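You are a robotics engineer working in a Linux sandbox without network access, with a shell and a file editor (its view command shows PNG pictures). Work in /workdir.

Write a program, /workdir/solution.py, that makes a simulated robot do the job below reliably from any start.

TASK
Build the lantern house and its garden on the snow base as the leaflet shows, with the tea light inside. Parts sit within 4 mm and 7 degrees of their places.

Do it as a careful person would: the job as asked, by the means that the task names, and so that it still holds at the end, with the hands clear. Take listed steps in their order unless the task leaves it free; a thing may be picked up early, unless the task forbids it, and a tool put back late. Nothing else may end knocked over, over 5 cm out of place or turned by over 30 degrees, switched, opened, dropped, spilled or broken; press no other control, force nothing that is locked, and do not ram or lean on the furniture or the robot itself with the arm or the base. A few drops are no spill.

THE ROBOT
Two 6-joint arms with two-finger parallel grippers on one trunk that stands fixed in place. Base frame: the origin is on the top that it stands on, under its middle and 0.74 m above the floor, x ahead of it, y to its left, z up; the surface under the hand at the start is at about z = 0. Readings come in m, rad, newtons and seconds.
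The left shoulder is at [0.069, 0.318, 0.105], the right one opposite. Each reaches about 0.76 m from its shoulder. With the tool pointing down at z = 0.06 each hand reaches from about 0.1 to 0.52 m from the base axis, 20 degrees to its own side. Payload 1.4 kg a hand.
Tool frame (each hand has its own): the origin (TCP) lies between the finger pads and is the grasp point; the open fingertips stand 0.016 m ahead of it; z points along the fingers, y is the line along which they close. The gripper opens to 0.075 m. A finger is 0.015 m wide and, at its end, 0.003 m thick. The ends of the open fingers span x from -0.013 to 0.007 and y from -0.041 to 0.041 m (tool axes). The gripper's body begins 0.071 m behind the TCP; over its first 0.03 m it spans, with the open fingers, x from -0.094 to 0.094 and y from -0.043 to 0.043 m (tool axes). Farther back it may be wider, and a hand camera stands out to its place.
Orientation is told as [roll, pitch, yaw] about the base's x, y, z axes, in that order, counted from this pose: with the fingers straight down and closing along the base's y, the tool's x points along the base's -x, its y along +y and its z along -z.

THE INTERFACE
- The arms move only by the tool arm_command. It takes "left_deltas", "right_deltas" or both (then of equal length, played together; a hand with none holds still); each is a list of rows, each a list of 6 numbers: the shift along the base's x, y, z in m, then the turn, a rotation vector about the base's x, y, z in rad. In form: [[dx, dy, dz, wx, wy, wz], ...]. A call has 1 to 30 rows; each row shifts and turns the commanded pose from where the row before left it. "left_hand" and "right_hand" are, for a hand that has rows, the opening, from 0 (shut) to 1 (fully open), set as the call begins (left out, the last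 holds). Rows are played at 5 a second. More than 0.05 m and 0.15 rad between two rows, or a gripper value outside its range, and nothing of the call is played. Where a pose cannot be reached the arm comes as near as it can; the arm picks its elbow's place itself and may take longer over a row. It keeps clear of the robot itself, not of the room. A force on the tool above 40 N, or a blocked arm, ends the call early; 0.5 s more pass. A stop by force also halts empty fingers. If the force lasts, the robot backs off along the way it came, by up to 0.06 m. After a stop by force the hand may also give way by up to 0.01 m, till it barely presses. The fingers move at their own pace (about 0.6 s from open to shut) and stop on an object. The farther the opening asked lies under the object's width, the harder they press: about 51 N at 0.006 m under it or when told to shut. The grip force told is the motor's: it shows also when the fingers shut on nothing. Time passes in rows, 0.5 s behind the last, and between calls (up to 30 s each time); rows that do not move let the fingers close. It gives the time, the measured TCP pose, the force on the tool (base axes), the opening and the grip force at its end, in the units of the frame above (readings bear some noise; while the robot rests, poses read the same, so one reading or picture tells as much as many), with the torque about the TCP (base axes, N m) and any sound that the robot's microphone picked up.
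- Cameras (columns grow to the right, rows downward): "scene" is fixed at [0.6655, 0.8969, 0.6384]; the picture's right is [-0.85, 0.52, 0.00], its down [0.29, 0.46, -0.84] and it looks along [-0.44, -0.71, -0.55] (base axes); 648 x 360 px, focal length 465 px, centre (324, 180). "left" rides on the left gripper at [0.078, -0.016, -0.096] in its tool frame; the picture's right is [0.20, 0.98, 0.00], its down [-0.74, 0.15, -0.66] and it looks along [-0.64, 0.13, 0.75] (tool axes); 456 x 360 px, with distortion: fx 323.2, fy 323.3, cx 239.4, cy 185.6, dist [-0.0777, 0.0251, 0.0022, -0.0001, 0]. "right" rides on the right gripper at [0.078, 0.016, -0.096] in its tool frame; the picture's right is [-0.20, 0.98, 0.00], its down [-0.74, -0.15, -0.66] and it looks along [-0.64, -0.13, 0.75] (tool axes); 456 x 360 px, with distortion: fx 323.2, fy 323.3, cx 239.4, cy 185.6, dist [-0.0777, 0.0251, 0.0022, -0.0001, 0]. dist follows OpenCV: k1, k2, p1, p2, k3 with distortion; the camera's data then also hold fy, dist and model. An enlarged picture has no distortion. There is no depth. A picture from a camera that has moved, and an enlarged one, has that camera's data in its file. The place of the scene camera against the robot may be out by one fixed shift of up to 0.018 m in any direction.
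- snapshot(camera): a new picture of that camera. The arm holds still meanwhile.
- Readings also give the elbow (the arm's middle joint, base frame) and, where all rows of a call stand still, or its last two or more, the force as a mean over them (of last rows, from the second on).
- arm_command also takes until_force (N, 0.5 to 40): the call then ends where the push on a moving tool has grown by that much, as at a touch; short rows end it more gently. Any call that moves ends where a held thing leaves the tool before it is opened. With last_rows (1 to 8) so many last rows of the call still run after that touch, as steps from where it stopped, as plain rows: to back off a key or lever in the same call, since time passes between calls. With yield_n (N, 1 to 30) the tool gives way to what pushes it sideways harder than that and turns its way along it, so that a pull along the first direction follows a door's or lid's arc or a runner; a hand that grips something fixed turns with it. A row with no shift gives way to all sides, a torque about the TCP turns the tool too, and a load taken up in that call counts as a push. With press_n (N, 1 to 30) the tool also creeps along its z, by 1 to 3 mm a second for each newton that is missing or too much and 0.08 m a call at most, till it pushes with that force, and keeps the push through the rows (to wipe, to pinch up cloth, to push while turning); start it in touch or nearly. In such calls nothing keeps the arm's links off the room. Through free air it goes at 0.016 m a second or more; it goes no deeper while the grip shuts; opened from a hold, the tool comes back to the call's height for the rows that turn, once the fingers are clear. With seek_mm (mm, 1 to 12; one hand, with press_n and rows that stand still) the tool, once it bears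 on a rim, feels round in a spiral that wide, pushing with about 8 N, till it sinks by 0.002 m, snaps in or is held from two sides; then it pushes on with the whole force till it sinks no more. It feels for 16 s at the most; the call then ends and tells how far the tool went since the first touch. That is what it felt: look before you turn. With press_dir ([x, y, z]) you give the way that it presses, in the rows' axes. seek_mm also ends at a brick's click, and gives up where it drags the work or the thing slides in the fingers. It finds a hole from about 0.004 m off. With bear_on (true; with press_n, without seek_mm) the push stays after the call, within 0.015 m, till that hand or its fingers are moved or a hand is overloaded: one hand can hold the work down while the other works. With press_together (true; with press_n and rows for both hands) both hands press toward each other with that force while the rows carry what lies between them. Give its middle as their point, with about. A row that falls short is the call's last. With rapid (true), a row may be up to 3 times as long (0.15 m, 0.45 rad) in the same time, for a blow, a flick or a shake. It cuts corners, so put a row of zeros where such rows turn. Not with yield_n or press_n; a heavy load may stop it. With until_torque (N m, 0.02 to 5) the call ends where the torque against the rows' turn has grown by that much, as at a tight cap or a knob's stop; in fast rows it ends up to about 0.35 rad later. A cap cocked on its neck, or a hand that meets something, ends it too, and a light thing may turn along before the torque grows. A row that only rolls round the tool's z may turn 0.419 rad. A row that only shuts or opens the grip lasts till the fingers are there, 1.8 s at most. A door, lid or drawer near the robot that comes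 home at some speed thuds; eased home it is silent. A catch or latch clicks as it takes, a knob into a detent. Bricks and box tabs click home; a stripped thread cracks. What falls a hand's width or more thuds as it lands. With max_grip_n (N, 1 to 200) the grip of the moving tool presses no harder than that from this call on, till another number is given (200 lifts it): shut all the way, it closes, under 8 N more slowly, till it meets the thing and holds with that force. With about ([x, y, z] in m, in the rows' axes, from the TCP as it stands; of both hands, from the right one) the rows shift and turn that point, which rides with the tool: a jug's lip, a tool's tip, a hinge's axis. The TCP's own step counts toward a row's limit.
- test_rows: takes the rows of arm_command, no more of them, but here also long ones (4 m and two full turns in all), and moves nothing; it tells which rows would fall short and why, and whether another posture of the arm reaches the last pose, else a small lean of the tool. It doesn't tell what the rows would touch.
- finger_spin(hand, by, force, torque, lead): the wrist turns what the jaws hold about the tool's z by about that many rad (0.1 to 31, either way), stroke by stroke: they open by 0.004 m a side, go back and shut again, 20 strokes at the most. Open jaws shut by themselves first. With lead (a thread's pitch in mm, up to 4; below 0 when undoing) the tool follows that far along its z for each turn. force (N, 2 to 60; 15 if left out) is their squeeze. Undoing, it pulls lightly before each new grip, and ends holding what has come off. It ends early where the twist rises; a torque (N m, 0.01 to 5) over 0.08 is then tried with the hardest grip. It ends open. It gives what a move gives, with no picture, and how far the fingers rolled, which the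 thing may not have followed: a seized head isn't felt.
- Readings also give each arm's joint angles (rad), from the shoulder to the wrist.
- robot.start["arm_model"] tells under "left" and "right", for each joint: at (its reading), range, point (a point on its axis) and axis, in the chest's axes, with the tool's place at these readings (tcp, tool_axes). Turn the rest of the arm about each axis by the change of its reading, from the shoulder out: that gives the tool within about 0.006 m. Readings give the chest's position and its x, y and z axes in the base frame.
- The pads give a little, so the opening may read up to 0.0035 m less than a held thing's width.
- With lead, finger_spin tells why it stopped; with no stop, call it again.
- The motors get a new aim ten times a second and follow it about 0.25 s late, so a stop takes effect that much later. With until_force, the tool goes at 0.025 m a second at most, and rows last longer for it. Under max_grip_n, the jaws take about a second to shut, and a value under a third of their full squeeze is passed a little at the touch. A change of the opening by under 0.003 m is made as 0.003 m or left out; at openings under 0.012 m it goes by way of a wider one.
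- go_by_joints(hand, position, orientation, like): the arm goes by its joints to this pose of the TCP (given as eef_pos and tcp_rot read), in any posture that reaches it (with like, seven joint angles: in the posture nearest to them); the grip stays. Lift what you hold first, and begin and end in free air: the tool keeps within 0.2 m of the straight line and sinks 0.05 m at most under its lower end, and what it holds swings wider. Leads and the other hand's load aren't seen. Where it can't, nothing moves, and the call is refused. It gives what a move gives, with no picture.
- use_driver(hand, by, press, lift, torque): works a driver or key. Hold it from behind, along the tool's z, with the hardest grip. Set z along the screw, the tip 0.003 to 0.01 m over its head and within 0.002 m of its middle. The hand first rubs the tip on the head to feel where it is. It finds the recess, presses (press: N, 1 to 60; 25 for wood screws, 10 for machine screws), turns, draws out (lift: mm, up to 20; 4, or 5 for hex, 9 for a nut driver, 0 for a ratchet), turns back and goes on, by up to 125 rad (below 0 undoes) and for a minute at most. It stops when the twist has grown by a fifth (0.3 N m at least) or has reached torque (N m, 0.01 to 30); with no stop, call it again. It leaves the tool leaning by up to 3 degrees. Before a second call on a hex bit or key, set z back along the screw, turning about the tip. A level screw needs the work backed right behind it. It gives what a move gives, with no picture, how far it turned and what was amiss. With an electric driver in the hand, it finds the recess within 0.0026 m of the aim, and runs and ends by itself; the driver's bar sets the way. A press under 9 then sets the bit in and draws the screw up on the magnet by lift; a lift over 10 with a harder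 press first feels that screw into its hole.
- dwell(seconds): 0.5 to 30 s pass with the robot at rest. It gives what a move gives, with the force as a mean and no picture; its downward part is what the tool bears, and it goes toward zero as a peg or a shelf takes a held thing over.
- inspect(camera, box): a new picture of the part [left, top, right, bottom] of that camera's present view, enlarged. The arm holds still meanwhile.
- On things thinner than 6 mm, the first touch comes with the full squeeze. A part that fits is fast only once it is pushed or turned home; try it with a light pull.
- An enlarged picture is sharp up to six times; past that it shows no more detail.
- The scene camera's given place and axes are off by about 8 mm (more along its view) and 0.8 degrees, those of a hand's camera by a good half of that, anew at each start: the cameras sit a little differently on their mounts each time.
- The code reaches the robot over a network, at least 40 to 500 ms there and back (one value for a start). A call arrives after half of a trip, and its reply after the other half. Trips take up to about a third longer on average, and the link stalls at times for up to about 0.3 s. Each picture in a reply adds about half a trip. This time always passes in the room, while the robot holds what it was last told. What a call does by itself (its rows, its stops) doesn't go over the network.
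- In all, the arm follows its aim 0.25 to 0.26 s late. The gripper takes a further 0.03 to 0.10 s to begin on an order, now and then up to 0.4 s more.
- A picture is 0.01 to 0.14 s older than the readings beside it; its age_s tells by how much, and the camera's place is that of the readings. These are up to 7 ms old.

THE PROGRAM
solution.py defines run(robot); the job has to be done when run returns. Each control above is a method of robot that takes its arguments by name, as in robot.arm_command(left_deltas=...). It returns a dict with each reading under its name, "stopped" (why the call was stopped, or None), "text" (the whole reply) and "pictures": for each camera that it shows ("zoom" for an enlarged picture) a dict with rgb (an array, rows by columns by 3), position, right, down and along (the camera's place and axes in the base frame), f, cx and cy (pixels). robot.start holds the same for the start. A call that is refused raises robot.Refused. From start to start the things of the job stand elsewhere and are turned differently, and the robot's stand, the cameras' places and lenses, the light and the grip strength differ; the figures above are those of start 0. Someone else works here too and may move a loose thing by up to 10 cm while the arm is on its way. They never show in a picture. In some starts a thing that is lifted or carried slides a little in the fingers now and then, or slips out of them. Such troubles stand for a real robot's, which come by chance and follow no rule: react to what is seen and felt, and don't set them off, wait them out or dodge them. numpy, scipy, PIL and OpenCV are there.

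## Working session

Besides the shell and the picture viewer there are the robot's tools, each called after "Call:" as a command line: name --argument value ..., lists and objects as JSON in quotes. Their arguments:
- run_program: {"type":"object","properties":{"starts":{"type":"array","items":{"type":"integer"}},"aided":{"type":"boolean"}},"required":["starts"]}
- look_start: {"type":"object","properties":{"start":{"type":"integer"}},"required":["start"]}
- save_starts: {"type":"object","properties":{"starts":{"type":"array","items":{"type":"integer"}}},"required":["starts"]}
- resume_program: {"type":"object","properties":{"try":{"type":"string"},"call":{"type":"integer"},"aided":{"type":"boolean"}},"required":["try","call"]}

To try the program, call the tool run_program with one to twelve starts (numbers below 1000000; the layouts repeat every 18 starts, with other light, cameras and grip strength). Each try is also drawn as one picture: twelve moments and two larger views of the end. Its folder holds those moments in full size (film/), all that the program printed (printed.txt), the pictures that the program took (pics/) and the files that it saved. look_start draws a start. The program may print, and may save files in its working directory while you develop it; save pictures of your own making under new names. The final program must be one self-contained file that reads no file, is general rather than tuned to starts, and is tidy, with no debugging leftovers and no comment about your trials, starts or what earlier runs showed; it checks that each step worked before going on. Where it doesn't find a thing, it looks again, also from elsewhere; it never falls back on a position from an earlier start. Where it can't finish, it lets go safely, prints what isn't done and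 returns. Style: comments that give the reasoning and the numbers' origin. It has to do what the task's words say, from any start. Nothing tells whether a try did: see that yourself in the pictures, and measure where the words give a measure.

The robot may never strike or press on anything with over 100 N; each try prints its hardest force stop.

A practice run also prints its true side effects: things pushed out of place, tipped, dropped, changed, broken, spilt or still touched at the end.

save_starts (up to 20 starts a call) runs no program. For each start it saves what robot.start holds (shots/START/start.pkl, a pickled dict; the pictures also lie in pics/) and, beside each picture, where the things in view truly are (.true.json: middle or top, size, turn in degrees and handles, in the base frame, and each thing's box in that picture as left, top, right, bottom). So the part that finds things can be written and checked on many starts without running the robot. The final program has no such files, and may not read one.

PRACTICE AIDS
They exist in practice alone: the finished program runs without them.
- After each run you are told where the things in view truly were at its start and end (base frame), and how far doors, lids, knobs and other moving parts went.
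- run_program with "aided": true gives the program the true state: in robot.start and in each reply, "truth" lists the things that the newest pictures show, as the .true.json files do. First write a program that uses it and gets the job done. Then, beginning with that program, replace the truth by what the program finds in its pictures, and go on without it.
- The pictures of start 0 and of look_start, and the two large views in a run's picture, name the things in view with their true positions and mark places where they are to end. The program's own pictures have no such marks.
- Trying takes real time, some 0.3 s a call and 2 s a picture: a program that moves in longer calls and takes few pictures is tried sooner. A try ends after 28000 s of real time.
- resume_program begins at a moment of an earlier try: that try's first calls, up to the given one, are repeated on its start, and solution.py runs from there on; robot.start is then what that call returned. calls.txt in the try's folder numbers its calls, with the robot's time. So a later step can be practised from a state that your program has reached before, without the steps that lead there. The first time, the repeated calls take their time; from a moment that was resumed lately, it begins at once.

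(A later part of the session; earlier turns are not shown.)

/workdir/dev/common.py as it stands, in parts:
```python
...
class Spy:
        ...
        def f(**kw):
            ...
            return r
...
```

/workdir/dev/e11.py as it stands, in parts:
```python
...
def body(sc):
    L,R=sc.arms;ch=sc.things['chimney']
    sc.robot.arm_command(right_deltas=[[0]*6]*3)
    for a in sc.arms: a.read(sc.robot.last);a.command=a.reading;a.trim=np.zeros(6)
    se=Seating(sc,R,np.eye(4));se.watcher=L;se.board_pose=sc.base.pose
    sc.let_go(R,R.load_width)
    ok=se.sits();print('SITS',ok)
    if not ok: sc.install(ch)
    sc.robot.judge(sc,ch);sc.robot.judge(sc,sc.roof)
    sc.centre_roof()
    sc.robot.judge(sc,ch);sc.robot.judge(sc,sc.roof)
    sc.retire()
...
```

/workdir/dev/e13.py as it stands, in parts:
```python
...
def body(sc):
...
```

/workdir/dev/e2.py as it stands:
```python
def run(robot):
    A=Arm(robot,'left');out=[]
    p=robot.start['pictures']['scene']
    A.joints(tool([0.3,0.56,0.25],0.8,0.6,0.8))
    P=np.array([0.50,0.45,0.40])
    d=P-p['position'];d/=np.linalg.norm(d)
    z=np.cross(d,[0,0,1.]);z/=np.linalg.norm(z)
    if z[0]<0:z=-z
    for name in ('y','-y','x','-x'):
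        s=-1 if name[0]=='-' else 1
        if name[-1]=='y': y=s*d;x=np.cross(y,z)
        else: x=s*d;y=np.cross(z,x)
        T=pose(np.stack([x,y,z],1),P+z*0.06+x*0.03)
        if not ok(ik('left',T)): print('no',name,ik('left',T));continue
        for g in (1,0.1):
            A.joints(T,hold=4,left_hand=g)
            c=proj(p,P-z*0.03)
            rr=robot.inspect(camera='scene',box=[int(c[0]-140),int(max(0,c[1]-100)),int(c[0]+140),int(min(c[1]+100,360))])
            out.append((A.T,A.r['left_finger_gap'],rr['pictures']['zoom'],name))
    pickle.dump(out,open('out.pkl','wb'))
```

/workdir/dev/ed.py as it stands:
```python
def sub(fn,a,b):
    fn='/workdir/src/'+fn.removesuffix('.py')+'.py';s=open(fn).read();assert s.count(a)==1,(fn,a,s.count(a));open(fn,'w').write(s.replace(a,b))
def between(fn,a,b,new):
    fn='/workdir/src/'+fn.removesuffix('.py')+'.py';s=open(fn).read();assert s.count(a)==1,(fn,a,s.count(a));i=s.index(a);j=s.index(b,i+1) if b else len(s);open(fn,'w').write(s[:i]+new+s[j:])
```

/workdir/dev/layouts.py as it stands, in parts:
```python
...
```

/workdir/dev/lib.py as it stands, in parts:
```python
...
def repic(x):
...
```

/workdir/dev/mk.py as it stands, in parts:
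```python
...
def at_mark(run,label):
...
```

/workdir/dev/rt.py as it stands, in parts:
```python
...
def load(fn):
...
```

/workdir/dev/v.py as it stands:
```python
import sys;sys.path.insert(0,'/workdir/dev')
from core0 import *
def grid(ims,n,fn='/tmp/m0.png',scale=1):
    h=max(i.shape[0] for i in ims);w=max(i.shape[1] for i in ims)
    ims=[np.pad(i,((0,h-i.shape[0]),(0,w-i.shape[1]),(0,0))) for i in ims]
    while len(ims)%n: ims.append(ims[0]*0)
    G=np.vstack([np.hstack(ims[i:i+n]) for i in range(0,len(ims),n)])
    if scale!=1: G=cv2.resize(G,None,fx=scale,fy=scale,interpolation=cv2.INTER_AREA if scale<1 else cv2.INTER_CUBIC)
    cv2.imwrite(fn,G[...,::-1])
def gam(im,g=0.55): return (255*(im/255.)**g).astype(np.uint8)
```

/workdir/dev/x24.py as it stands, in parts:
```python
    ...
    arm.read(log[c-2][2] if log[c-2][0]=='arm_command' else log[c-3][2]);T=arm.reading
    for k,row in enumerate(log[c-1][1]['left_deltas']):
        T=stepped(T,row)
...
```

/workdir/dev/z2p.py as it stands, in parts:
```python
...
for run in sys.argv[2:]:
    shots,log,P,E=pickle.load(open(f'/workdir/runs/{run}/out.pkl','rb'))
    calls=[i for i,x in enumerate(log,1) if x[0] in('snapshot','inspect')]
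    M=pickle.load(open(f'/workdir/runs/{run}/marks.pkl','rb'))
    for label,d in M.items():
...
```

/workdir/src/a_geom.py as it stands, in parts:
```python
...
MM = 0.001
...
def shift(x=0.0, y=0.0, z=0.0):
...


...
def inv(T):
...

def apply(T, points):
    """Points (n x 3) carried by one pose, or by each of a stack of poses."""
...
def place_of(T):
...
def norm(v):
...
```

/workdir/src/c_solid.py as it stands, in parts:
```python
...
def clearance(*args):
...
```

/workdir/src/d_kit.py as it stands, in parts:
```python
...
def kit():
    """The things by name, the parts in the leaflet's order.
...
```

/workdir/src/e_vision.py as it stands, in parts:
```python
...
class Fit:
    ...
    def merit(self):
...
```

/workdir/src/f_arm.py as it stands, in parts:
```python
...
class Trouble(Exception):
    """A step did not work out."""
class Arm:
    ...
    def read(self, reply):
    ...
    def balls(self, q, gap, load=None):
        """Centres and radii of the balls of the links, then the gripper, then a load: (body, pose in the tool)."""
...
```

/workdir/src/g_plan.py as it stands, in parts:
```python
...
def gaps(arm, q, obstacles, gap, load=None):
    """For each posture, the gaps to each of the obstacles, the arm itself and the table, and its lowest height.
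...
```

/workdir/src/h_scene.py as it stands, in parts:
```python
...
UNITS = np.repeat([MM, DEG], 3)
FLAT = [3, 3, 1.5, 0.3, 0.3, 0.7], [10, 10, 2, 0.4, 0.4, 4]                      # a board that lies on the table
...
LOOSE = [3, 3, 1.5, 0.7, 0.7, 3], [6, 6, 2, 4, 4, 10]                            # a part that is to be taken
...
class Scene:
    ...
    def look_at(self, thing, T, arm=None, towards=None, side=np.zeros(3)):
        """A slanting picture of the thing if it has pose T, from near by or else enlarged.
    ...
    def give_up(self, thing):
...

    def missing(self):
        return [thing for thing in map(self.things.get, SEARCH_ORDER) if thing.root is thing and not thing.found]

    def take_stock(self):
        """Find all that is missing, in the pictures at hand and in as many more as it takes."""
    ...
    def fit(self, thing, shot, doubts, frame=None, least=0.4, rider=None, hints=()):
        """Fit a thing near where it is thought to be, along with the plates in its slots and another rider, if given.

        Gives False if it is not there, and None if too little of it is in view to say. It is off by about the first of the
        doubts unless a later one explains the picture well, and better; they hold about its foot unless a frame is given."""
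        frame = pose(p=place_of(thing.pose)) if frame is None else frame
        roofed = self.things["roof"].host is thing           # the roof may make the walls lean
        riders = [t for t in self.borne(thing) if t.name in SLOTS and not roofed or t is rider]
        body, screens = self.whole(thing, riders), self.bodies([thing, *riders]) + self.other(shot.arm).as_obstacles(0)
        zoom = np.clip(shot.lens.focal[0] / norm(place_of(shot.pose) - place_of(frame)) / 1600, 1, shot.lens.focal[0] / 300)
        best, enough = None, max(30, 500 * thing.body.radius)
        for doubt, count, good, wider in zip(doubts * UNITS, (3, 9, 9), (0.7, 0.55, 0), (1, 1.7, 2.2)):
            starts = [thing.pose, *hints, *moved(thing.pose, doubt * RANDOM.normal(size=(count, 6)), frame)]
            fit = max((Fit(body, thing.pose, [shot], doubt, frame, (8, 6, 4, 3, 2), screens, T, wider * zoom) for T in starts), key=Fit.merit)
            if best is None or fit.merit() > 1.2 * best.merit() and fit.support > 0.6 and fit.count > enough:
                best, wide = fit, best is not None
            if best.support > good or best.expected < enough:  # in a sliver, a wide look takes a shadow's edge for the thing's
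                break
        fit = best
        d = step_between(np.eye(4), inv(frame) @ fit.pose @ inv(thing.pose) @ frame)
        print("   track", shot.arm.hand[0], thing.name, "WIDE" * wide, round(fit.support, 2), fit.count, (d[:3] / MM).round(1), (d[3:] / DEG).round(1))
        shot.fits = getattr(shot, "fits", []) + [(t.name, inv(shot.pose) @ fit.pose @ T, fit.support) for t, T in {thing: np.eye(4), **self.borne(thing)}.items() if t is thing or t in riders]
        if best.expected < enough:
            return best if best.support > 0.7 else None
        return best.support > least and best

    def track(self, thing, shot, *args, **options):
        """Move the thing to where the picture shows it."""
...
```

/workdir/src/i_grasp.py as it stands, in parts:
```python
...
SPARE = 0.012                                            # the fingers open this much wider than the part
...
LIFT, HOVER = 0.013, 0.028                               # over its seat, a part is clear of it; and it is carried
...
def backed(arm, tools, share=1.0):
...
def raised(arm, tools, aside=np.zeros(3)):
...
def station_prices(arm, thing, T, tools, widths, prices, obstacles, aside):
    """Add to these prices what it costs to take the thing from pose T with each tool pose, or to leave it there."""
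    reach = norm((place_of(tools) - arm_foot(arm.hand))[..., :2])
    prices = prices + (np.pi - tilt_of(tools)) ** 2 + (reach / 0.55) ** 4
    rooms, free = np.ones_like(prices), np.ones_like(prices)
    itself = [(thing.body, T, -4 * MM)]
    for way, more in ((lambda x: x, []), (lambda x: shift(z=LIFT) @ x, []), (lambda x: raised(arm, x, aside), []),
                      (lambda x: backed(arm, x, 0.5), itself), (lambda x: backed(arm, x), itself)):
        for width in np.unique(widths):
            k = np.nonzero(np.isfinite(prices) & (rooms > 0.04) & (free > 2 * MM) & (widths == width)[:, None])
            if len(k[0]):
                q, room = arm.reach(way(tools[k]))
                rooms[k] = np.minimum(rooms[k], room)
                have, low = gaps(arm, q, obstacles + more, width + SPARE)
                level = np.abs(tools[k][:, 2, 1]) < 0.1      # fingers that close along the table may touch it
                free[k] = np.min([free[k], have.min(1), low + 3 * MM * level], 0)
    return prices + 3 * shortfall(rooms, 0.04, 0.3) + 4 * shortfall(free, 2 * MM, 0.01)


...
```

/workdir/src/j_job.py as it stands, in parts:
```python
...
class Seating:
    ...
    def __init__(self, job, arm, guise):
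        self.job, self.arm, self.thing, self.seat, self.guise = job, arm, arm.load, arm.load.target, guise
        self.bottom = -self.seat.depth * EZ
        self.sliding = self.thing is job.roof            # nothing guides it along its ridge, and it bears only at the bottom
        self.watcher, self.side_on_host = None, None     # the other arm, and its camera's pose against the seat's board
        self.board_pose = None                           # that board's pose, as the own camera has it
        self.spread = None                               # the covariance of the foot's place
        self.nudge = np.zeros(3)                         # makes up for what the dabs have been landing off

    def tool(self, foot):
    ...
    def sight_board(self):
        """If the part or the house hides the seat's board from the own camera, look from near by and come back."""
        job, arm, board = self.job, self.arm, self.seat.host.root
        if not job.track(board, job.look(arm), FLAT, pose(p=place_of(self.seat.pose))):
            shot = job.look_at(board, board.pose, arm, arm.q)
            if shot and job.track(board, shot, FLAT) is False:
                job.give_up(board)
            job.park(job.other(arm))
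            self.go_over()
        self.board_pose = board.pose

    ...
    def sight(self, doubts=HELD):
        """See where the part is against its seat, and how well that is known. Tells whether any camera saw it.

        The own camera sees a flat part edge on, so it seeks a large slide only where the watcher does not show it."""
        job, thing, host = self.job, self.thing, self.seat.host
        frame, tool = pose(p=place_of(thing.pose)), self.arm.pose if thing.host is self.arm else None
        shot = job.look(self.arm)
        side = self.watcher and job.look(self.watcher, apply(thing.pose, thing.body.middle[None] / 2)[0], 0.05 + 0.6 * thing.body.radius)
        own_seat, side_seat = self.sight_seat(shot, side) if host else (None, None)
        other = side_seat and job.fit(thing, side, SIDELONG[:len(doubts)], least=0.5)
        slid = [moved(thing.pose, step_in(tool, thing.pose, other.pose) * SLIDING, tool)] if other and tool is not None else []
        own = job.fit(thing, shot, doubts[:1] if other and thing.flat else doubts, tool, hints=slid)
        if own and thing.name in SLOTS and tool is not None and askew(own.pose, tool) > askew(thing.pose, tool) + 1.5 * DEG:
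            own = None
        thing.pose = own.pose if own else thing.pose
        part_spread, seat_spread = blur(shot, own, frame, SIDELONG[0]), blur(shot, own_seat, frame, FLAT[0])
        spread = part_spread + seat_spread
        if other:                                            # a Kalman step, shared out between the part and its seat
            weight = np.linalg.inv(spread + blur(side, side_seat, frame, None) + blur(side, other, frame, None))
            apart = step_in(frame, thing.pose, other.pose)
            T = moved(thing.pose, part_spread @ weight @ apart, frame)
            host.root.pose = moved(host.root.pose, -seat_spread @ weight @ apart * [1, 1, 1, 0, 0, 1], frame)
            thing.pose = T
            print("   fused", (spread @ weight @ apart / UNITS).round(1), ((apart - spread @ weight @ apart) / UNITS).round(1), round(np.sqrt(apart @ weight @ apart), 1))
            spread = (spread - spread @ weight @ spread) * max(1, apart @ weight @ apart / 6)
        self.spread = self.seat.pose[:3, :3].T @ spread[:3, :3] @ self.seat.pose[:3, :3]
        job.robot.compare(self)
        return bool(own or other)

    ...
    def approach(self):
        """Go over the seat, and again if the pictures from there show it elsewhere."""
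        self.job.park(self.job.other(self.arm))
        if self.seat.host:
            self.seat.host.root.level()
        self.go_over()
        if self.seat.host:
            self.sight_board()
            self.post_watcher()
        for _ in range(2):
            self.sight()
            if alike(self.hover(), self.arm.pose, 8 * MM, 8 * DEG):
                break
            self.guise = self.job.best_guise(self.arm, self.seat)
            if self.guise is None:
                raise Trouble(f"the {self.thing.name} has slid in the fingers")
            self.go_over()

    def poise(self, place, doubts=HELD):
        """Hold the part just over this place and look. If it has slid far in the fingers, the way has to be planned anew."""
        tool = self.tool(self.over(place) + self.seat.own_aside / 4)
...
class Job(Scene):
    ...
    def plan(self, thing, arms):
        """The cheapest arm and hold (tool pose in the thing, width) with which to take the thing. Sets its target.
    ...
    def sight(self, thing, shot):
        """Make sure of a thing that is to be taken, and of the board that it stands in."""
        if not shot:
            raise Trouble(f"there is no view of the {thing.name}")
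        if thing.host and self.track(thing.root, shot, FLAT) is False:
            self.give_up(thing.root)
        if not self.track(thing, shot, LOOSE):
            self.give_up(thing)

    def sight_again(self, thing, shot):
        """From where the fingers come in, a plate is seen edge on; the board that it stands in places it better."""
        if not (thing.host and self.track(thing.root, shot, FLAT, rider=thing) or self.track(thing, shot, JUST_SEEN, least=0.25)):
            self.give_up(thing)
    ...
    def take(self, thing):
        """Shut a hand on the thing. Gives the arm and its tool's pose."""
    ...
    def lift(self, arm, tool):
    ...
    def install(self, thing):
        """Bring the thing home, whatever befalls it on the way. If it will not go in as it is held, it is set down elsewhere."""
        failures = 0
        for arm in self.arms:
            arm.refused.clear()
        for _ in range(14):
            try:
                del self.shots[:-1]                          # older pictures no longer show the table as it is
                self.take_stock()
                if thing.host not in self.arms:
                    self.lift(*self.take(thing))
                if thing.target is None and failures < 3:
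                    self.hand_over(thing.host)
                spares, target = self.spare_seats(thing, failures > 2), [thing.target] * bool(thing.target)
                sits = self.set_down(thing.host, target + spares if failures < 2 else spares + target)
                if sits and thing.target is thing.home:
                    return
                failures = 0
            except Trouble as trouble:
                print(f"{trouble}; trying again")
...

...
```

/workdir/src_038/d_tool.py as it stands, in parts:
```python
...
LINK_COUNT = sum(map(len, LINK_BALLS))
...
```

```bash
cd /workdir/dev; python - <<'E'
from ed import *
sub('h_scene','''        best, enough = None, max(30, 500 * thing.body.radius)
''','''        best, enough = None, max(30, 500 * thing.body.radius)
        better = 1.2 if thing.grips else 1.5                 # a board's long edges still fit when it is shifted along them
''')
sub('h_scene','fit.merit() > 1.2 * best.merit()','fit.merit() > better * best.merit()')
sub('h_scene','''    def missing(self):
''','''    def review(self, board, arm):
        """Make sure of a board's pose with a clear view of it, if it may be by this arm."""
        shot = self.look_at(board, board.pose, arm, arm.q)
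        if shot and self.track(board, shot, FLAT) is False:
            self.give_up(board)

    def missing(self):
''')
sub('j_job','''            shot = job.look_at(board, board.pose, arm, arm.q)
            if shot and job.track(board, shot, FLAT) is False:
                job.give_up(board)
''','''            job.review(board, arm)
''')
sub('j_job','''        self.spread = None                               # the covariance of the foot's place
''','''        self.spread = None                               # the covariance of the foot's place
        self.discord = 0                                 # by how many standard deviations the two cameras differ
''')
sub('j_job','''        spread = part_spread + seat_spread
''','''        spread, self.discord = part_spread + seat_spread, 0
''')
sub('j_job','''            thing.pose = T
            print("   fused", (spread @ weight @ apart / UNITS).round(1), ((apart - spread @ weight @ apart) / UNITS).round(1), round(np.sqrt(apart @ weight @ apart), 1))
            spread = (spread - spread @ weight @ spread) * max(1, apart @ weight @ apart / 6)
''','''            thing.pose, self.discord = T, np.sqrt(apart @ weight @ apart)
            print("   fused", (spread @ weight @ apart / UNITS).round(1), ((apart - spread @ weight @ apart) / UNITS).round(1), round(np.sqrt(apart @ weight @ apart), 1))
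            spread = (spread - spread @ weight @ spread) * max(1, self.discord ** 2 / 6)
''')
sub('j_job','''            raise Trouble(f"the {self.thing.name} has slid in the fingers")

    def lower(''','''            raise Trouble(f"the {self.thing.name} has slid in the fingers")
        if self.discord > 4:
            raise Trouble(f"the two cameras do not agree on the {self.thing.name}")

    def lower(''')
sub('j_job','''                self.take_stock()
                if thing.host not in self.arms:
                    self.lift(*self.take(thing))
''','''                self.take_stock()
                if thing.host not in self.arms:
                    self.lift(*self.take(thing))
                elif failures:
                    self.review(self.base, thing.host)
''')
E
awk '/mark chimney/,/mark over chimney/' ../runs/052_start126/log.txt | cut -c1-260; for r in 040_start54 040_start90; do awk '/mark chimney/,/mark over chimney/' ../runs/$r/log.txt | cut -c1-200; done
```

```text
# mark chimney 245 144 389
  plan left 2.2 0 -20 
   track l chimney  0.83 75 [ 4.4 -3.2  0.2] [-0.3  0.3  0.1]
  plan left 2.5 0 -20 
   track l chimney  0.79 81 [ 2.3 -1.6  1.5] [-0.3  0.2  0. ]
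  ! 252 None ["left hand out of reach, approached as far as the arm can: row 3 (row 3: the arm would meet the robot's body; short by 0.005 m and 0.0 rad)"]
the left arm stopped: a pose was out of reach; trying again
  plan left 3.8 0 -15 
   track l chimney  0.85 82 [-2.5  2.5 -0.6] [-0.1 -0.2  0. ]
  plan left 4.3 0 -15 
   track l chimney  0.82 80 [ 1.4 -1.8  0.6] [-0.2  0.1  0. ]
  ! 261 None ["left hand out of reach, approached as far as the arm can: row 3 (row 3: the arm would meet the robot's body; short by 0.004 m and 0.0 rad)"]
the left arm stopped: a pose was out of reach; trying again
  plan left 5.0 0 35 
   track l chimney  0.8 66 [-1.9  1.2 -0.7] [-0.3  0.   0.1]
  plan left 5.7 0 35 
   track l chimney  0.75 52 [ 0.9  1.7 -0.4] [-0.1  0.1 -0. ]
the fingers do not get around the chimney; trying again
  plan left 6.9 0 35 
  resync [ -6.4 -11.1   3.4  -4.6  -2.2   1.9]
   track l chimney  0.75 61 [-1.5 -2.3 -0.4] [-0.1  0.2 -0. ]
  plan left 5.3 0 35 
   track l chimney  0.79 54 [ 1.5  1.8 -0.4] [-0.1  0.2 -0. ]
  ! 283 None ["left hand out of reach, approached as far as the arm can: row 6 (row 6: the arm would meet the robot's body; short by 0.004 m and 0.0 rad)"]
the left arm stopped: a pose was out of reach; trying again
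  plan left 9.1 0 35 
   track l chimney  0.85 83 [ 1.8 -3.5  0.6] [-0.1 -0.   0. ]
  plan left 10.6 1 25 
   track l chimney  0.71 44 [-2.3  3.6 -0.5] [-0.3 -0.2  0. ]
  WATCH 297 small tree (array([0.059, 0.104, 0.038]), 0) -> [0.051 0.1   0.037] 14 55.0
  grip [-1.2  0.2  0.1  0.9 -1.2  2.2] gap 19.2 20.8
  WATCH 298 small tree (array([0.051, 0.1  , 0.037]), 14) -> [0.142 0.068 0.013] 103 -153.0
  resync [ 0.  -1.1  2.8  0.9  4.5 -2.3]
   track l base  0.97 248 [-1.9  0.8 -0.1] [-0.1  0.   0.2]
  watch 200 1.0 0.87 0.39 [-0.33  0.79 -0.52] 0.17
   track l base  0.94 458 [-0.6 -0.1 -0.3] [ 0.1 -0.2 -0. ]
   track r base  0.14 22 [-7.9 -0.2  2.3] [-0.   0.1 -0.1]
   track l roof  0.95 217 [-0.2  0.1 -1. ] [ 0.   0.3 -0.1]
   track r roof  0.01 1 [0.  0.3 0.3] [ 0.2 -0.2 -0. ]
   track l chimney  0.53 20 [ 0.2  0.2 -1. ] [-0.2 -0.1  0. ]
   = foot [-0.9  2.9 21.1] true-est [0. 1. 3.] tilt 4 1.6
# mark over chimney 303 174 389
# mark chimney 258 148 1540
  plan left 2.1 0 -20 
   track l chimney  0.87 86 [-2.9 -1.6 -0.7] [-0.1  0.1 -0. ]
  plan left 1.8 0 -20 
   track l chimney  0.88 90 [ 2.8 -1.1  1.4] [-0.1  0.1 -0. ]
  ! 266 None ["left hand out of reach, approached as far as the arm can: row 3 (row 3: the arm would meet the robot's body; short by 0.006 m and 0.0 rad)"]
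the left arm stopped: a pose was out of reach; trying again
  plan left 2.9 0 -15 
   track l chimney  0.84 80 [ 0.   2.  -1.2] [-0.   0.1 -0.1]
  plan left 3.8 0 -15 
   track l chimney  0.89 88 [-0.2 -2.2  0.9] [-0.1  0.1  0. ]
  ! 275 None ["left hand out of reach, approached as far as the arm can: row 3 (row 3: the arm would meet the robot's body; short by 0.004 m and 0.0 rad)"]
the left arm stopped: a pose was out of reach; trying again
  plan left 4.4 0 35 
   track l chimney  0.9 88 [ 0.3 -0.6 -0.2] [-0.3  0.1  0.1]
  plan left 4.3 0 35 
   track l chimney  0.77 51 [-2.4  2.9 -0.6] [-0.2 -0.1  0. ]
  grip [-0.3  0.5 -0.5 -0.8 -0.2 -0.1] gap 19.6 20.8
  resync [-2.2 -1.8  3.1 -1.2  1.1 -1.5]
   track l base  0.96 207 [-1.5 -0.4  0.6] [0. 0. 0.]
  watch 200 1.0 0.87 0.25 [ 0.38  0.91 -0.17] 0.29
   track l base  0.98 397 [-1.1 -1.2 -0.2] [ 0.4 -0.4  0.1]
   track r base  0.85 186 [-1.   0.9 -3.6] [-0.2  0.4 -0.1]
   track l roof  0.97 188 [-0.2 -0.2 -0.2] [-0.3  0.4  0. ]
   track r roof  0.89 185 [0.2 0.  0.2] [ 0.2 -0.4  0. ]
   track r chimney  0.57 59 [0.9 1.7 4.2] [ 1.6 -0.9  0. ]
   track l chimney  0.67 20 [-0.   0.2  0.5] [-0.1  0.  -0. ]
   fused [ 0.8  1.3  4.1  0.7 -0.6  0. ] [ 0.2  0.3  0.   0.8 -0.4  0. ] 1.5
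   = foot [-3.2  2.1 23.3] true-est [ 2.  0. -0.] tilt 7 5.1
# mark over chimney 295 162 1593
# mark chimney 280 159 1565
  plan left 4.1 0 -15 
   track l chimney  0.81 73 [ 6.2 -3.9 -0. ] [-0.5  0.1  0.3]
  plan left 2.6 0 -20 
   track l chimney  0.83 83 [-1.2 -1.9  0.3] [-0.2 -0.1  0. ]
  ! 288 None ["left hand out of reach, approached as far as the arm can: row 3 (row 3: the arm would meet the robot's body; short by 0.006 m and 0.0 rad)"]
the left arm stopped: a pose was out of reach; trying again
  plan left 3.7 0 -15 
   track l chimney  0.69 46 [ 0.7  3.3 -0.1] [ 0.1  0.1 -0. ]
  plan left 4.3 0 35 
   track l chimney  0.73 55 [-0.6  0.4 -0.4] [-0.1  0.  -0. ]
  ! 298 None ["left hand out of reach, approached as far as the arm can: row 6 (row 6: the arm would meet the robot's body; short by 0.005 m and 0.0 rad)"]
the left arm stopped: a pose was out of reach; trying again
  plan left 7.0 0 40 
   track l chimney  0.71 50 [-1.4  0.3 -0.3] [-0.1  0.   0.1]
  plan left 7.2 0 40 
   track l chimney  0.76 57 [ 1.  -0.1 -0.1] [ 0.   0.2 -0. ]
  ! 307 None ["left hand out of reach, approached as far as the arm can: row 6 (row 6: the arm would meet the robot's body; short by 0.004 m and 0.0 rad)"]
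the left arm stopped: a pose was out of reach; trying again
  plan right 12.0 0 -35 RELAY
   track r chimney  0.8 80 [-1.7  4.1 -0.2] [-0.1 -0.1  0.1]
  plan right 10.9 0 -60 
   track r chimney  0.75 86 [-1.8 -3.1  4.1] [ 0.5 -0.2 -0. ]
  plan right 9.4 0 -60 
   track r chimney  0.74 85 [ 0.4 -0.3  0.5] [ 0.2 -0.   0. ]
  grip [ 0.7 -0.6  0.5 -0.   0.  -0.2] gap 19.1 20.8
   track r base  0.0 0 [0. 0. 0.] [0. 0. 0.]
   track r base  0.85 167 [-3.1  0.5 -2.3] [0.1 0.3 0.1]
  watch 1 0.33 1.0 0.23 [-0.99  0.14  0.02] -0.4
   track r base  0.91 63 [-0.8 -2.6 -1.1] [-0.   0.  -0.4]
   track l base  0.74 304 [-0.7  0.7  2.7] [ 1.  -0.7  0.9]
   track r roof  0.91 63 [-0.1 -0.   0. ] [ 0.  0. -0.]
   track l roof  0.92 199 [-1.1 -1.2 -0.3] [-0.7  0.9 -0.5]
   track l chimney  0.8 70 [ 1.1  1.  -2.2] [-0.3 -0.1  0. ]
   track r chimney  0.84 58 [-0.5 -0.1  1.8] [ 0.2 -0.4 -0.1]
   fused [ 0.2  0.2 -0.1 -0.4  0.2  0.2] [-0.  -1.1 -1.7 -0.3  0.   0. ] 0.6
   = foot [-5.6 -1.9 20.7] true-est [ 3. -0.  0.] tilt 3 2.1
# mark over chimney 333 179 1565
```

```bash
cd /workdir/dev; cat > z6.py <<'E'
from lib import *; from mk import *
run='052_start126'
shots,log,P,E=pickle.load(open(f'/workdir/runs/{run}/out.pkl','rb'))
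sc=at_mark(run,'chimney');a=sc.arms[0];c,t=sc.things['chimney'],sc.things['small tree']
print(place_of(c.pose),place_of(t.pose),place_of(t.pose)-place_of(c.pose))
calls=[i for i,x in enumerate(log,1) if x[0] in('snapshot','inspect')]
for k,cn in enumerate(calls):
    if 245<cn<298:
        x=shots[k]
        for n,T,s in x[10]:
            if n=='chimney':
                p=repic(x);p.arm=a;c.pose=x[4]@T;t0=t.pose;f=sc.fit(t,p,LOOSE);print(cn,place_of(c.pose),f and place_of(f.pose),f and place_of(f.pose)-place_of(c.pose))
for i in range(292,300):
    k,kw,r=log[i-1]
    if k=='arm_command':
        a.read(r);cen,rad=a.balls(a.q,a.gap);d=[clearance(cen[None,j:j+1],rad[j:j+1],[(t.body,t.pose,0)],0.2)[0] for j in range(len(cen))];j=np.argmin(d)
        print(i,len(kw['left_deltas']),kw.get('left_hand'),place_of(a.pose),round(d[j]/MM,1),j,LINK_COUNT,apply(inv(a.pose),cen[j][None])[0],a.force)
E
OMP_NUM_THREADS=1 python z6.py; cat ../src/d_tool.py
```

```text
[ 0.0372  0.161  -0.0015] [ 0.0647  0.1041 -0.0008] [ 0.0275 -0.0569  0.0006]
   track l small tree  0.88 136 [ 3.8 -4.1  0.5] [-0.5  0.8  0.1]
248 [ 0.0416  0.1578 -0.0013] [ 0.0684  0.1    -0.0004] [ 0.0269 -0.0577  0.0009]
   track l small tree WIDE 0.84 101 [ 4.7 -4.6  3.4] [-0.9  1.6 -0.8]
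251 [0.0438 0.1561 0.0002] [0.0694 0.0995 0.0025] [ 0.0256 -0.0567  0.0023]
   track l small tree  0.89 140 [ 3.  -3.2 -0.2] [-0.2  0.3  0.1]
257 [ 0.0414  0.1587 -0.0003] [ 0.0677  0.1009 -0.001 ] [ 0.0263 -0.0578 -0.0007]
   track l small tree  0.88 149 [ 5.1 -4.7  1.7] [-0.2  0.7  0.1]
260 [0.0427 0.1569 0.0003] [0.0698 0.0994 0.0008] [ 0.0271 -0.0575  0.0006]
   track l small tree  0.88 126 [ 2.8 -3.4  0.3] [-0.2  0.7  0.1]
266 [ 0.0409  0.1581 -0.0004] [ 0.0674  0.1007 -0.0006] [ 0.0266 -0.0574 -0.0002]
   track l small tree WIDE 0.9 130 [ 3.6 -1.5  1.5] [-0.1  1.2  4.6]
269 [ 0.0418  0.1598 -0.0008] [0.0683 0.1026 0.0007] [ 0.0265 -0.0572  0.0015]
   track l small tree  0.92 130 [ 2.8 -3.5  0.4] [-0.2  0.9  0.1]
279 [ 0.0403  0.1574 -0.0012] [ 0.0675  0.1005 -0.0004] [ 0.0271 -0.0569  0.0008]
   track l small tree  0.9 128 [ 3.8 -1.5  1.9] [-0.1  1.   0.1]
282 [ 0.0418  0.1592 -0.0016] [0.0685 0.1026 0.001 ] [ 0.0267 -0.0566  0.0026]
   track l small tree  0.79 100 [ 5.5 -4.8  1.6] [-0.3  0.6 -0. ]
288 [ 0.0436  0.1557 -0.001 ] [0.0702 0.0992 0.0007] [ 0.0266 -0.0565  0.0017]
   track l small tree  0.77 99 [ 3.8 -0.9  1.2] [-0.   0.7  0.1]
291 [ 0.0413  0.1593 -0.0015] [0.0685 0.1031 0.0003] [ 0.0272 -0.0562  0.0018]
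292 9 None [0.0439 0.1558 0.054 ] 7.8 39 14 [-0.0408  0.0228 -0.025 ] [ 0.   0.9 -0.1]
293 8 None [0.0438 0.1567 0.0532] 7.3 39 14 [-0.0408  0.0228 -0.025 ] [ 1.2 -0.6 -0.2]
294 9 None [0.044  0.1558 0.0525] 7.1 39 14 [-0.0408  0.0228 -0.025 ] [-0.1  0.3  0.4]
295 8 None [0.0442 0.1558 0.0518] 7.0 39 14 [-0.0408  0.0228 -0.025 ] [-0.2  0.   0.5]
296 8 None [0.0443 0.1558 0.0508] 6.0 39 14 [-0.0408  0.0228 -0.025 ] [-0.1  0.5  0.1]
297 6 0.0 [0.044 0.156 0.051] 0.4 39 14 [-0.0408  0.0161 -0.025 ] [ 0.6 -0.2 -0.3]
298 7 None [0.0437 0.1552 0.0783] 13.6 39 14 [-0.0408  0.0161 -0.025 ] [-0.5 -1.   0.4]
299 29 None [0.2809 0.3024 0.2237] 140.7 0 14 [-0.1905 -0.1387 -0.0089] [-0.2  0.9  0.8]


# ---------------------------------------------------------------- the gripper and the links
# A finger (mm, tool frame), measured in side views of the gripper. One edge runs straight along x = 6; the columns
# give z, the x of the slanted edge and the thickness.

FINGER = np.array([(16, -5.3, 2.6), (0, -19.5, 5.4), (-9.6, -29, 7.2), (-30, -49, 14.8), (-40, -60, 20),
                   (-58, -93, 28), (-70, -93, 30)]) * MM
FINGER_EDGE = 6 * MM
FINGERTIP = np.array([-1.5, 0, 16]) * MM                 # the middle of the pads, drawn out to the tips' level


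def finger_balls():
    """Balls (x, y, z, radius) that fill the finger at +y when it is shut."""
    balls = []
    for z in np.array([14.5, 9, 2, -6, -15, -25, -36, -48, -60]) * MM:
        radius = np.interp(-z, -FINGER[:, 0], FINGER[:, 2]) / 2
        far = np.interp(radius / 2 - z, -FINGER[:, 0], FINGER[:, 1])
        count = int(np.ceil((FINGER_EDGE - far - 2 * radius) / max(0.006, 1.3 * radius))) + 1
        balls += [(x, radius, z, radius) for x in np.linspace(far + radius, FINGER_EDGE - radius, count)]
    return np.array(balls)


FINGER_BALLS = finger_balls()
# The fingers' carriages reach across the gap between them, from 62 mm behind the TCP on.
PALM_BALLS = np.array([(x, y, -0.074, 0.012) for x in np.linspace(-0.083, -0.007, 6) for y in np.linspace(-0.033, 0.033, 5)]
                      + [(0.004, y, -0.067, 0.007) for y in np.linspace(-0.024, 0.024, 9)]
                      + [(-0.044, 0, z, 0.032) for z in (-0.112, -0.14, -0.17)] + [(-0.083, 0, -0.1, 0.018)])
LINK_BALLS = (np.array([(0, 0, z, 0.045) for z in np.linspace(0.05, UPPER_ARM, 5)]),
              np.array([(x, 0, 0.06, 0.045) for x in np.linspace(0.03, FOREARM[0], 6)]),
              np.array([(0, 0, 0.035, 0.04), (0.045, 0, 0, 0.04), (0.045, 0, 0.035, 0.035)]))
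LINK_COUNT = sum(map(len, LINK_BALLS))


def tool_balls(hand, gap):
    """Balls that fill the gripper with its fingers `gap` apart, and the camera on its stalk."""
    finger = FINGER_BALLS + [0, gap / 2, 0, 0]
    stalk = np.linspace([-0.01, 0, -0.12, 0.008], [0.065, -0.014 * SIDE[hand], -0.11, 0.008], 7)
    camera = [(0.084, -0.018 * SIDE[hand], -0.108, 0.019)]
    return np.vstack([finger, finger * [1, -1, 1, 1], PALM_BALLS, stalk, camera])


def finger_lines(gap):
    """The edges of both fingers that the hand's own camera sees against the table."""
    z, far, thickness = FINGER[:4].T
    outer = np.stack([0 * z + FINGER_EDGE, gap / 2 + thickness, z], 1)[::-1]
    inner = np.stack([far, 0 * z + gap / 2, z], 1)
    tip = [(FINGER_EDGE, gap / 2, z[0])]
    marks = []
    for s in (1, -1):
        marks.append(Mark((np.vstack([outer, tip]) * [1, s, 1] / MM)[::s], EX, BLACK, closed=False))
        marks.append(Mark((np.vstack([tip, inner]) * [1, s, 1] / MM)[::s], -s * EY, BLACK, closed=False))
    return Body(*marks)


def gripper_lumps(gap):
    """Corners of convex lumps that together cover what the camera sees of its own gripper."""
    rings = [[(x, gap / 2 + y, z) for x in (FINGER_EDGE, far) for y in (0, thickness)] for z, far, thickness in FINGER]
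    lumps = [np.array(a + b) * [1, s, 1] for a, b in zip(rings, rings[1:]) for s in (1, -1)]
    return lumps + [np.stack(combinations([-0.094, 0.006], [-0.046, 0.046], [-0.062, -0.08]), 1)]
```

```bash
cd /workdir/dev; python - <<'E'
from ed import *
sub('i_grasp','''    """Add to these prices what it costs to take the thing from pose T with each tool pose, or to leave it there."""
''','''    """Add to these prices what it costs to take the thing from pose T with each tool pose, or to leave it there.

    The fingers are tried shut as well as open, since a neighbour may stand between them."""
''')
sub('i_grasp','''    for way, more in ((lambda x: x, []), (lambda x: shift(z=LIFT) @ x, []), (lambda x: raised(arm, x, aside), []),
                      (lambda x: backed(arm, x, 0.5), itself), (lambda x: backed(arm, x), itself)):
''','''    for way, spare, more in ((lambda x: x, SPARE, []), (lambda x: shift(z=LIFT) @ x, SPARE, []),
                             (lambda x: raised(arm, x, aside), SPARE, []), (lambda x: backed(arm, x, 0.5), SPARE, itself),
                             (lambda x: backed(arm, x), SPARE, itself), (lambda x: x, 0, [])):
''')
sub('i_grasp','gaps(arm, q, obstacles + more, width + SPARE)','gaps(arm, q, obstacles + more, width + spare)')
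sub('j_job','''        """Make sure of a thing that is to be taken, and of the board that it stands in."""''','''        """Make sure of a thing that is to be taken, of the board that it stands in and of its loose neighbours."""''')
sub('j_job','''        if not self.track(thing, shot, LOOSE):
            self.give_up(thing)
''','''        if not self.track(thing, shot, LOOSE):
            self.give_up(thing)
        for other in self.parts:
            if other.found and not other.host and 0 < norm(place_of(other.pose) - place_of(thing.pose)) < 0.12:
                self.track(other, shot, FLAT[:1], least=0.6)
''')
E
cat > z7.py <<'E'
from lib import *; from mk import *
import io,contextlib
for run in sys.argv[1:]:
    M=pickle.load(open(f'/workdir/runs/{run}/marks.pkl','rb'));out=[]
    for l in M:
        if l not in kit(): continue
        sc=at_mark(run,l);b=io.StringIO();t=time.process_time()
        with contextlib.redirect_stdout(b):
            try: sc.plan(sc.things[l],sc.arms)
            except Trouble as e: print('NONE')
        out.append(l[:7]+':'+' '.join(b.getvalue().split()[1:])[:20].replace('left','l').replace('right','r'))
    print(run,' | '.join(out))
E
export OMP_NUM_THREADS=1; python z7.py 052_start126 052_start128 052_start131 052_start132 052_start137 052_start139; for r in 126 128 131 132 137 139; do awk '/# mark/{if($3!="over")m=$3} /plan/{if(m!="")printf "%s:%s %s %s %s %s| ", m,substr($2,1,1),$3,$4,$5,$6; m=""}' ../runs/052_start$r/log.txt; echo; done
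```

```text
052_start126 tea lig:l 2.6 0 5 | left wa:l 1.1 0 -10 | right w:l 1.2 0 -15 | red gab:l 3.0 1 -25 | white g:l 3.6 1 -30 | roof:l 2.7 0 -15 | chimney:l 2.2 0 -20 | tall tr:l 3.5 0 15 | small t:l 1.1 0 0 | star:l 4.0 0 0 | snowman:l 0.5 0 15 | fence:l 1.9 0 -10 | hat:l 4.2 0 -15
052_start128 tea lig:l 4.8 0 5 | left wa:l 1.2 0 -15 | right w:l 1.5 0 -15 | red gab:l 3.0 1 -25 | white g:l 3.9 1 -30 | roof:l 2.6 0 -25 | chimney:l 1.8 0 -20 | tall tr:l 1.0 0 15 | small t:l 1.2 0 0 | star:l 1.9 0 20 | snowman:l 0.5 0 5 | fence:l 11.4 0 -15 RELA
052_start131 tea lig:l 2.7 0 0 | left wa:l 1.1 0 -10 | right w:l 1.1 0 -10 | red gab:l 2.5 1 -15 | white g:l 3.0 0 -20 | roof:l 2.1 0 -20 | chimney:l 1.4 0 -30 | tall tr:l 1.2 0 15 | small t:r 9.3 2 90 RELAY | star:l 4.7 0 -5 | snowman:r 6.6 1 15 | fence:l 1.7 0 -15 | hat:l 4.0 0 -10
052_start132 tea lig:l 3.4 0 10 | left wa:l 0.7 0 -5 | right w:l 0.7 0 -5 | red gab:l 1.6 0 35 | white g:l 1.3 0 20 | roof:l 2.0 0 -15 | chimney:l 1.3 0 -30 | tall tr:l 1.2 0 15 | small t:r 4.6 0 -20 | star:l 5.5 0 -40 | snowman:r 2.7 0 -35 | fence:l 1.8 0 40 | hat:r 4.4 0 -15
052_start137 tea lig:l 2.6 0 0 | left wa:l 1.7 0 -20 | right w:l 1.8 0 -20 | red gab:l 3.6 1 -30 | white g:l 4.6 1 -35 | roof:l 2.4 0 -10 | chimney:l 2.2 0 -15 | tall tr:l 1.2 0 15 | small t:l 1.0 0 0 | star:l 2.2 0 15 | snowman:r 5.1 0 100 RELA | fence:l 3.6 0 -25 | hat:l 4.3 0 -5
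052_start139 tea lig:l 2.8 0 0 | left wa:l 0.9 0 -10 | right w:l 0.9 0 -10 | red gab:l 2.8 1 -20 | white g:l 3.1 1 -20 | roof:l 2.1 0 -15 | chimney:l 2.5 0 30 | tall tr:l 2.0 0 15 | small t:l 1.1 0 10 | star:l 2.7 0 0 | snowman:r 1.4 0 10 | fence:l 1.4 0 -15 | hat:r 5.2 0 -25
tea:l 2.6 0 5 | left:l 1.1 0 -10 | right:l 1.2 0 -15 | red:l 3.0 1 -25 | white:l 3.6 1 -30 | roof:l 2.7 0 -15 | chimney:l 2.2 0 -20 | tall:l 3.3 0 15 | small:l 1.1 0 0 | star:l 4.0 0 0 | snowman:l 0.5 0 0 | fence:l 1.9 0 -10 | hat:l 3.5 0 -15 | 
tea:l 4.8 0 5 | left:l 1.2 0 -15 | right:l 1.5 0 -15 | red:l 3.0 1 -25 | white:l 3.9 1 -30 | roof:l 2.6 0 -25 | chimney:l 1.8 0 -20 | tall:l 1.0 0 15 | small:l 1.2 0 0 | star:l 1.9 0 20 | snowman:l 0.5 0 10 | fence:l 11.4 0 -15 RELAY| 
tea:l 2.7 0 0 | left:l 1.1 0 -10 | right:l 1.1 0 -10 | red:l 2.5 1 -15 | white:l 3.0 0 -20 | roof:l 2.1 0 -20 | chimney:l 1.4 0 -30 | tall:l 1.2 0 15 | small:r 9.3 2 90 RELAY| star:l 4.7 0 -5 | snowman:r 6.6 1 15 | fence:l 1.7 0 -15 | hat:l 3.3 0 -10 | 
tea:l 3.4 0 10 | left:l 0.7 0 -5 | right:l 0.7 0 -5 | red:l 1.6 0 35 | white:l 1.3 0 20 | roof:l 2.0 0 -15 | chimney:l 1.3 0 -30 | tall:l 1.2 0 15 | small:r 4.6 0 -20 | star:l 5.5 0 -40 | snowman:r 3.7 0 -45 | fence:l 1.8 0 40 | hat:r 3.7 0 -15 | 
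tea:l 2.6 0 0 | left:l 1.7 0 -20 | right:l 1.8 0 -20 | red:l 3.6 1 -30 | white:l 4.6 1 -35 | roof:l 2.4 0 -10 | chimney:l 2.2 0 -15 | tall:l 1.2 0 15 | small:l 1.0 0 0 | star:l 2.2 0 15 | snowman:r 4.2 0 100 RELAY| fence:l 3.6 0 -25 | hat:l 3.6 0 -5 | 
tea:l 2.8 0 0 | left:l 0.9 0 -10 | right:l 0.9 0 -10 | red:l 2.8 1 -20 | white:l 3.1 1 -20 | roof:l 2.1 0 -15 | chimney:l 2.5 0 30 | tall:l 2.0 0 15 | small:l 1.1 0 10 | star:l 2.7 0 0 | snowman:r 1.4 0 10 | fence:l 1.4 0 -15 | hat:r 4.5 0 -25 | 
```

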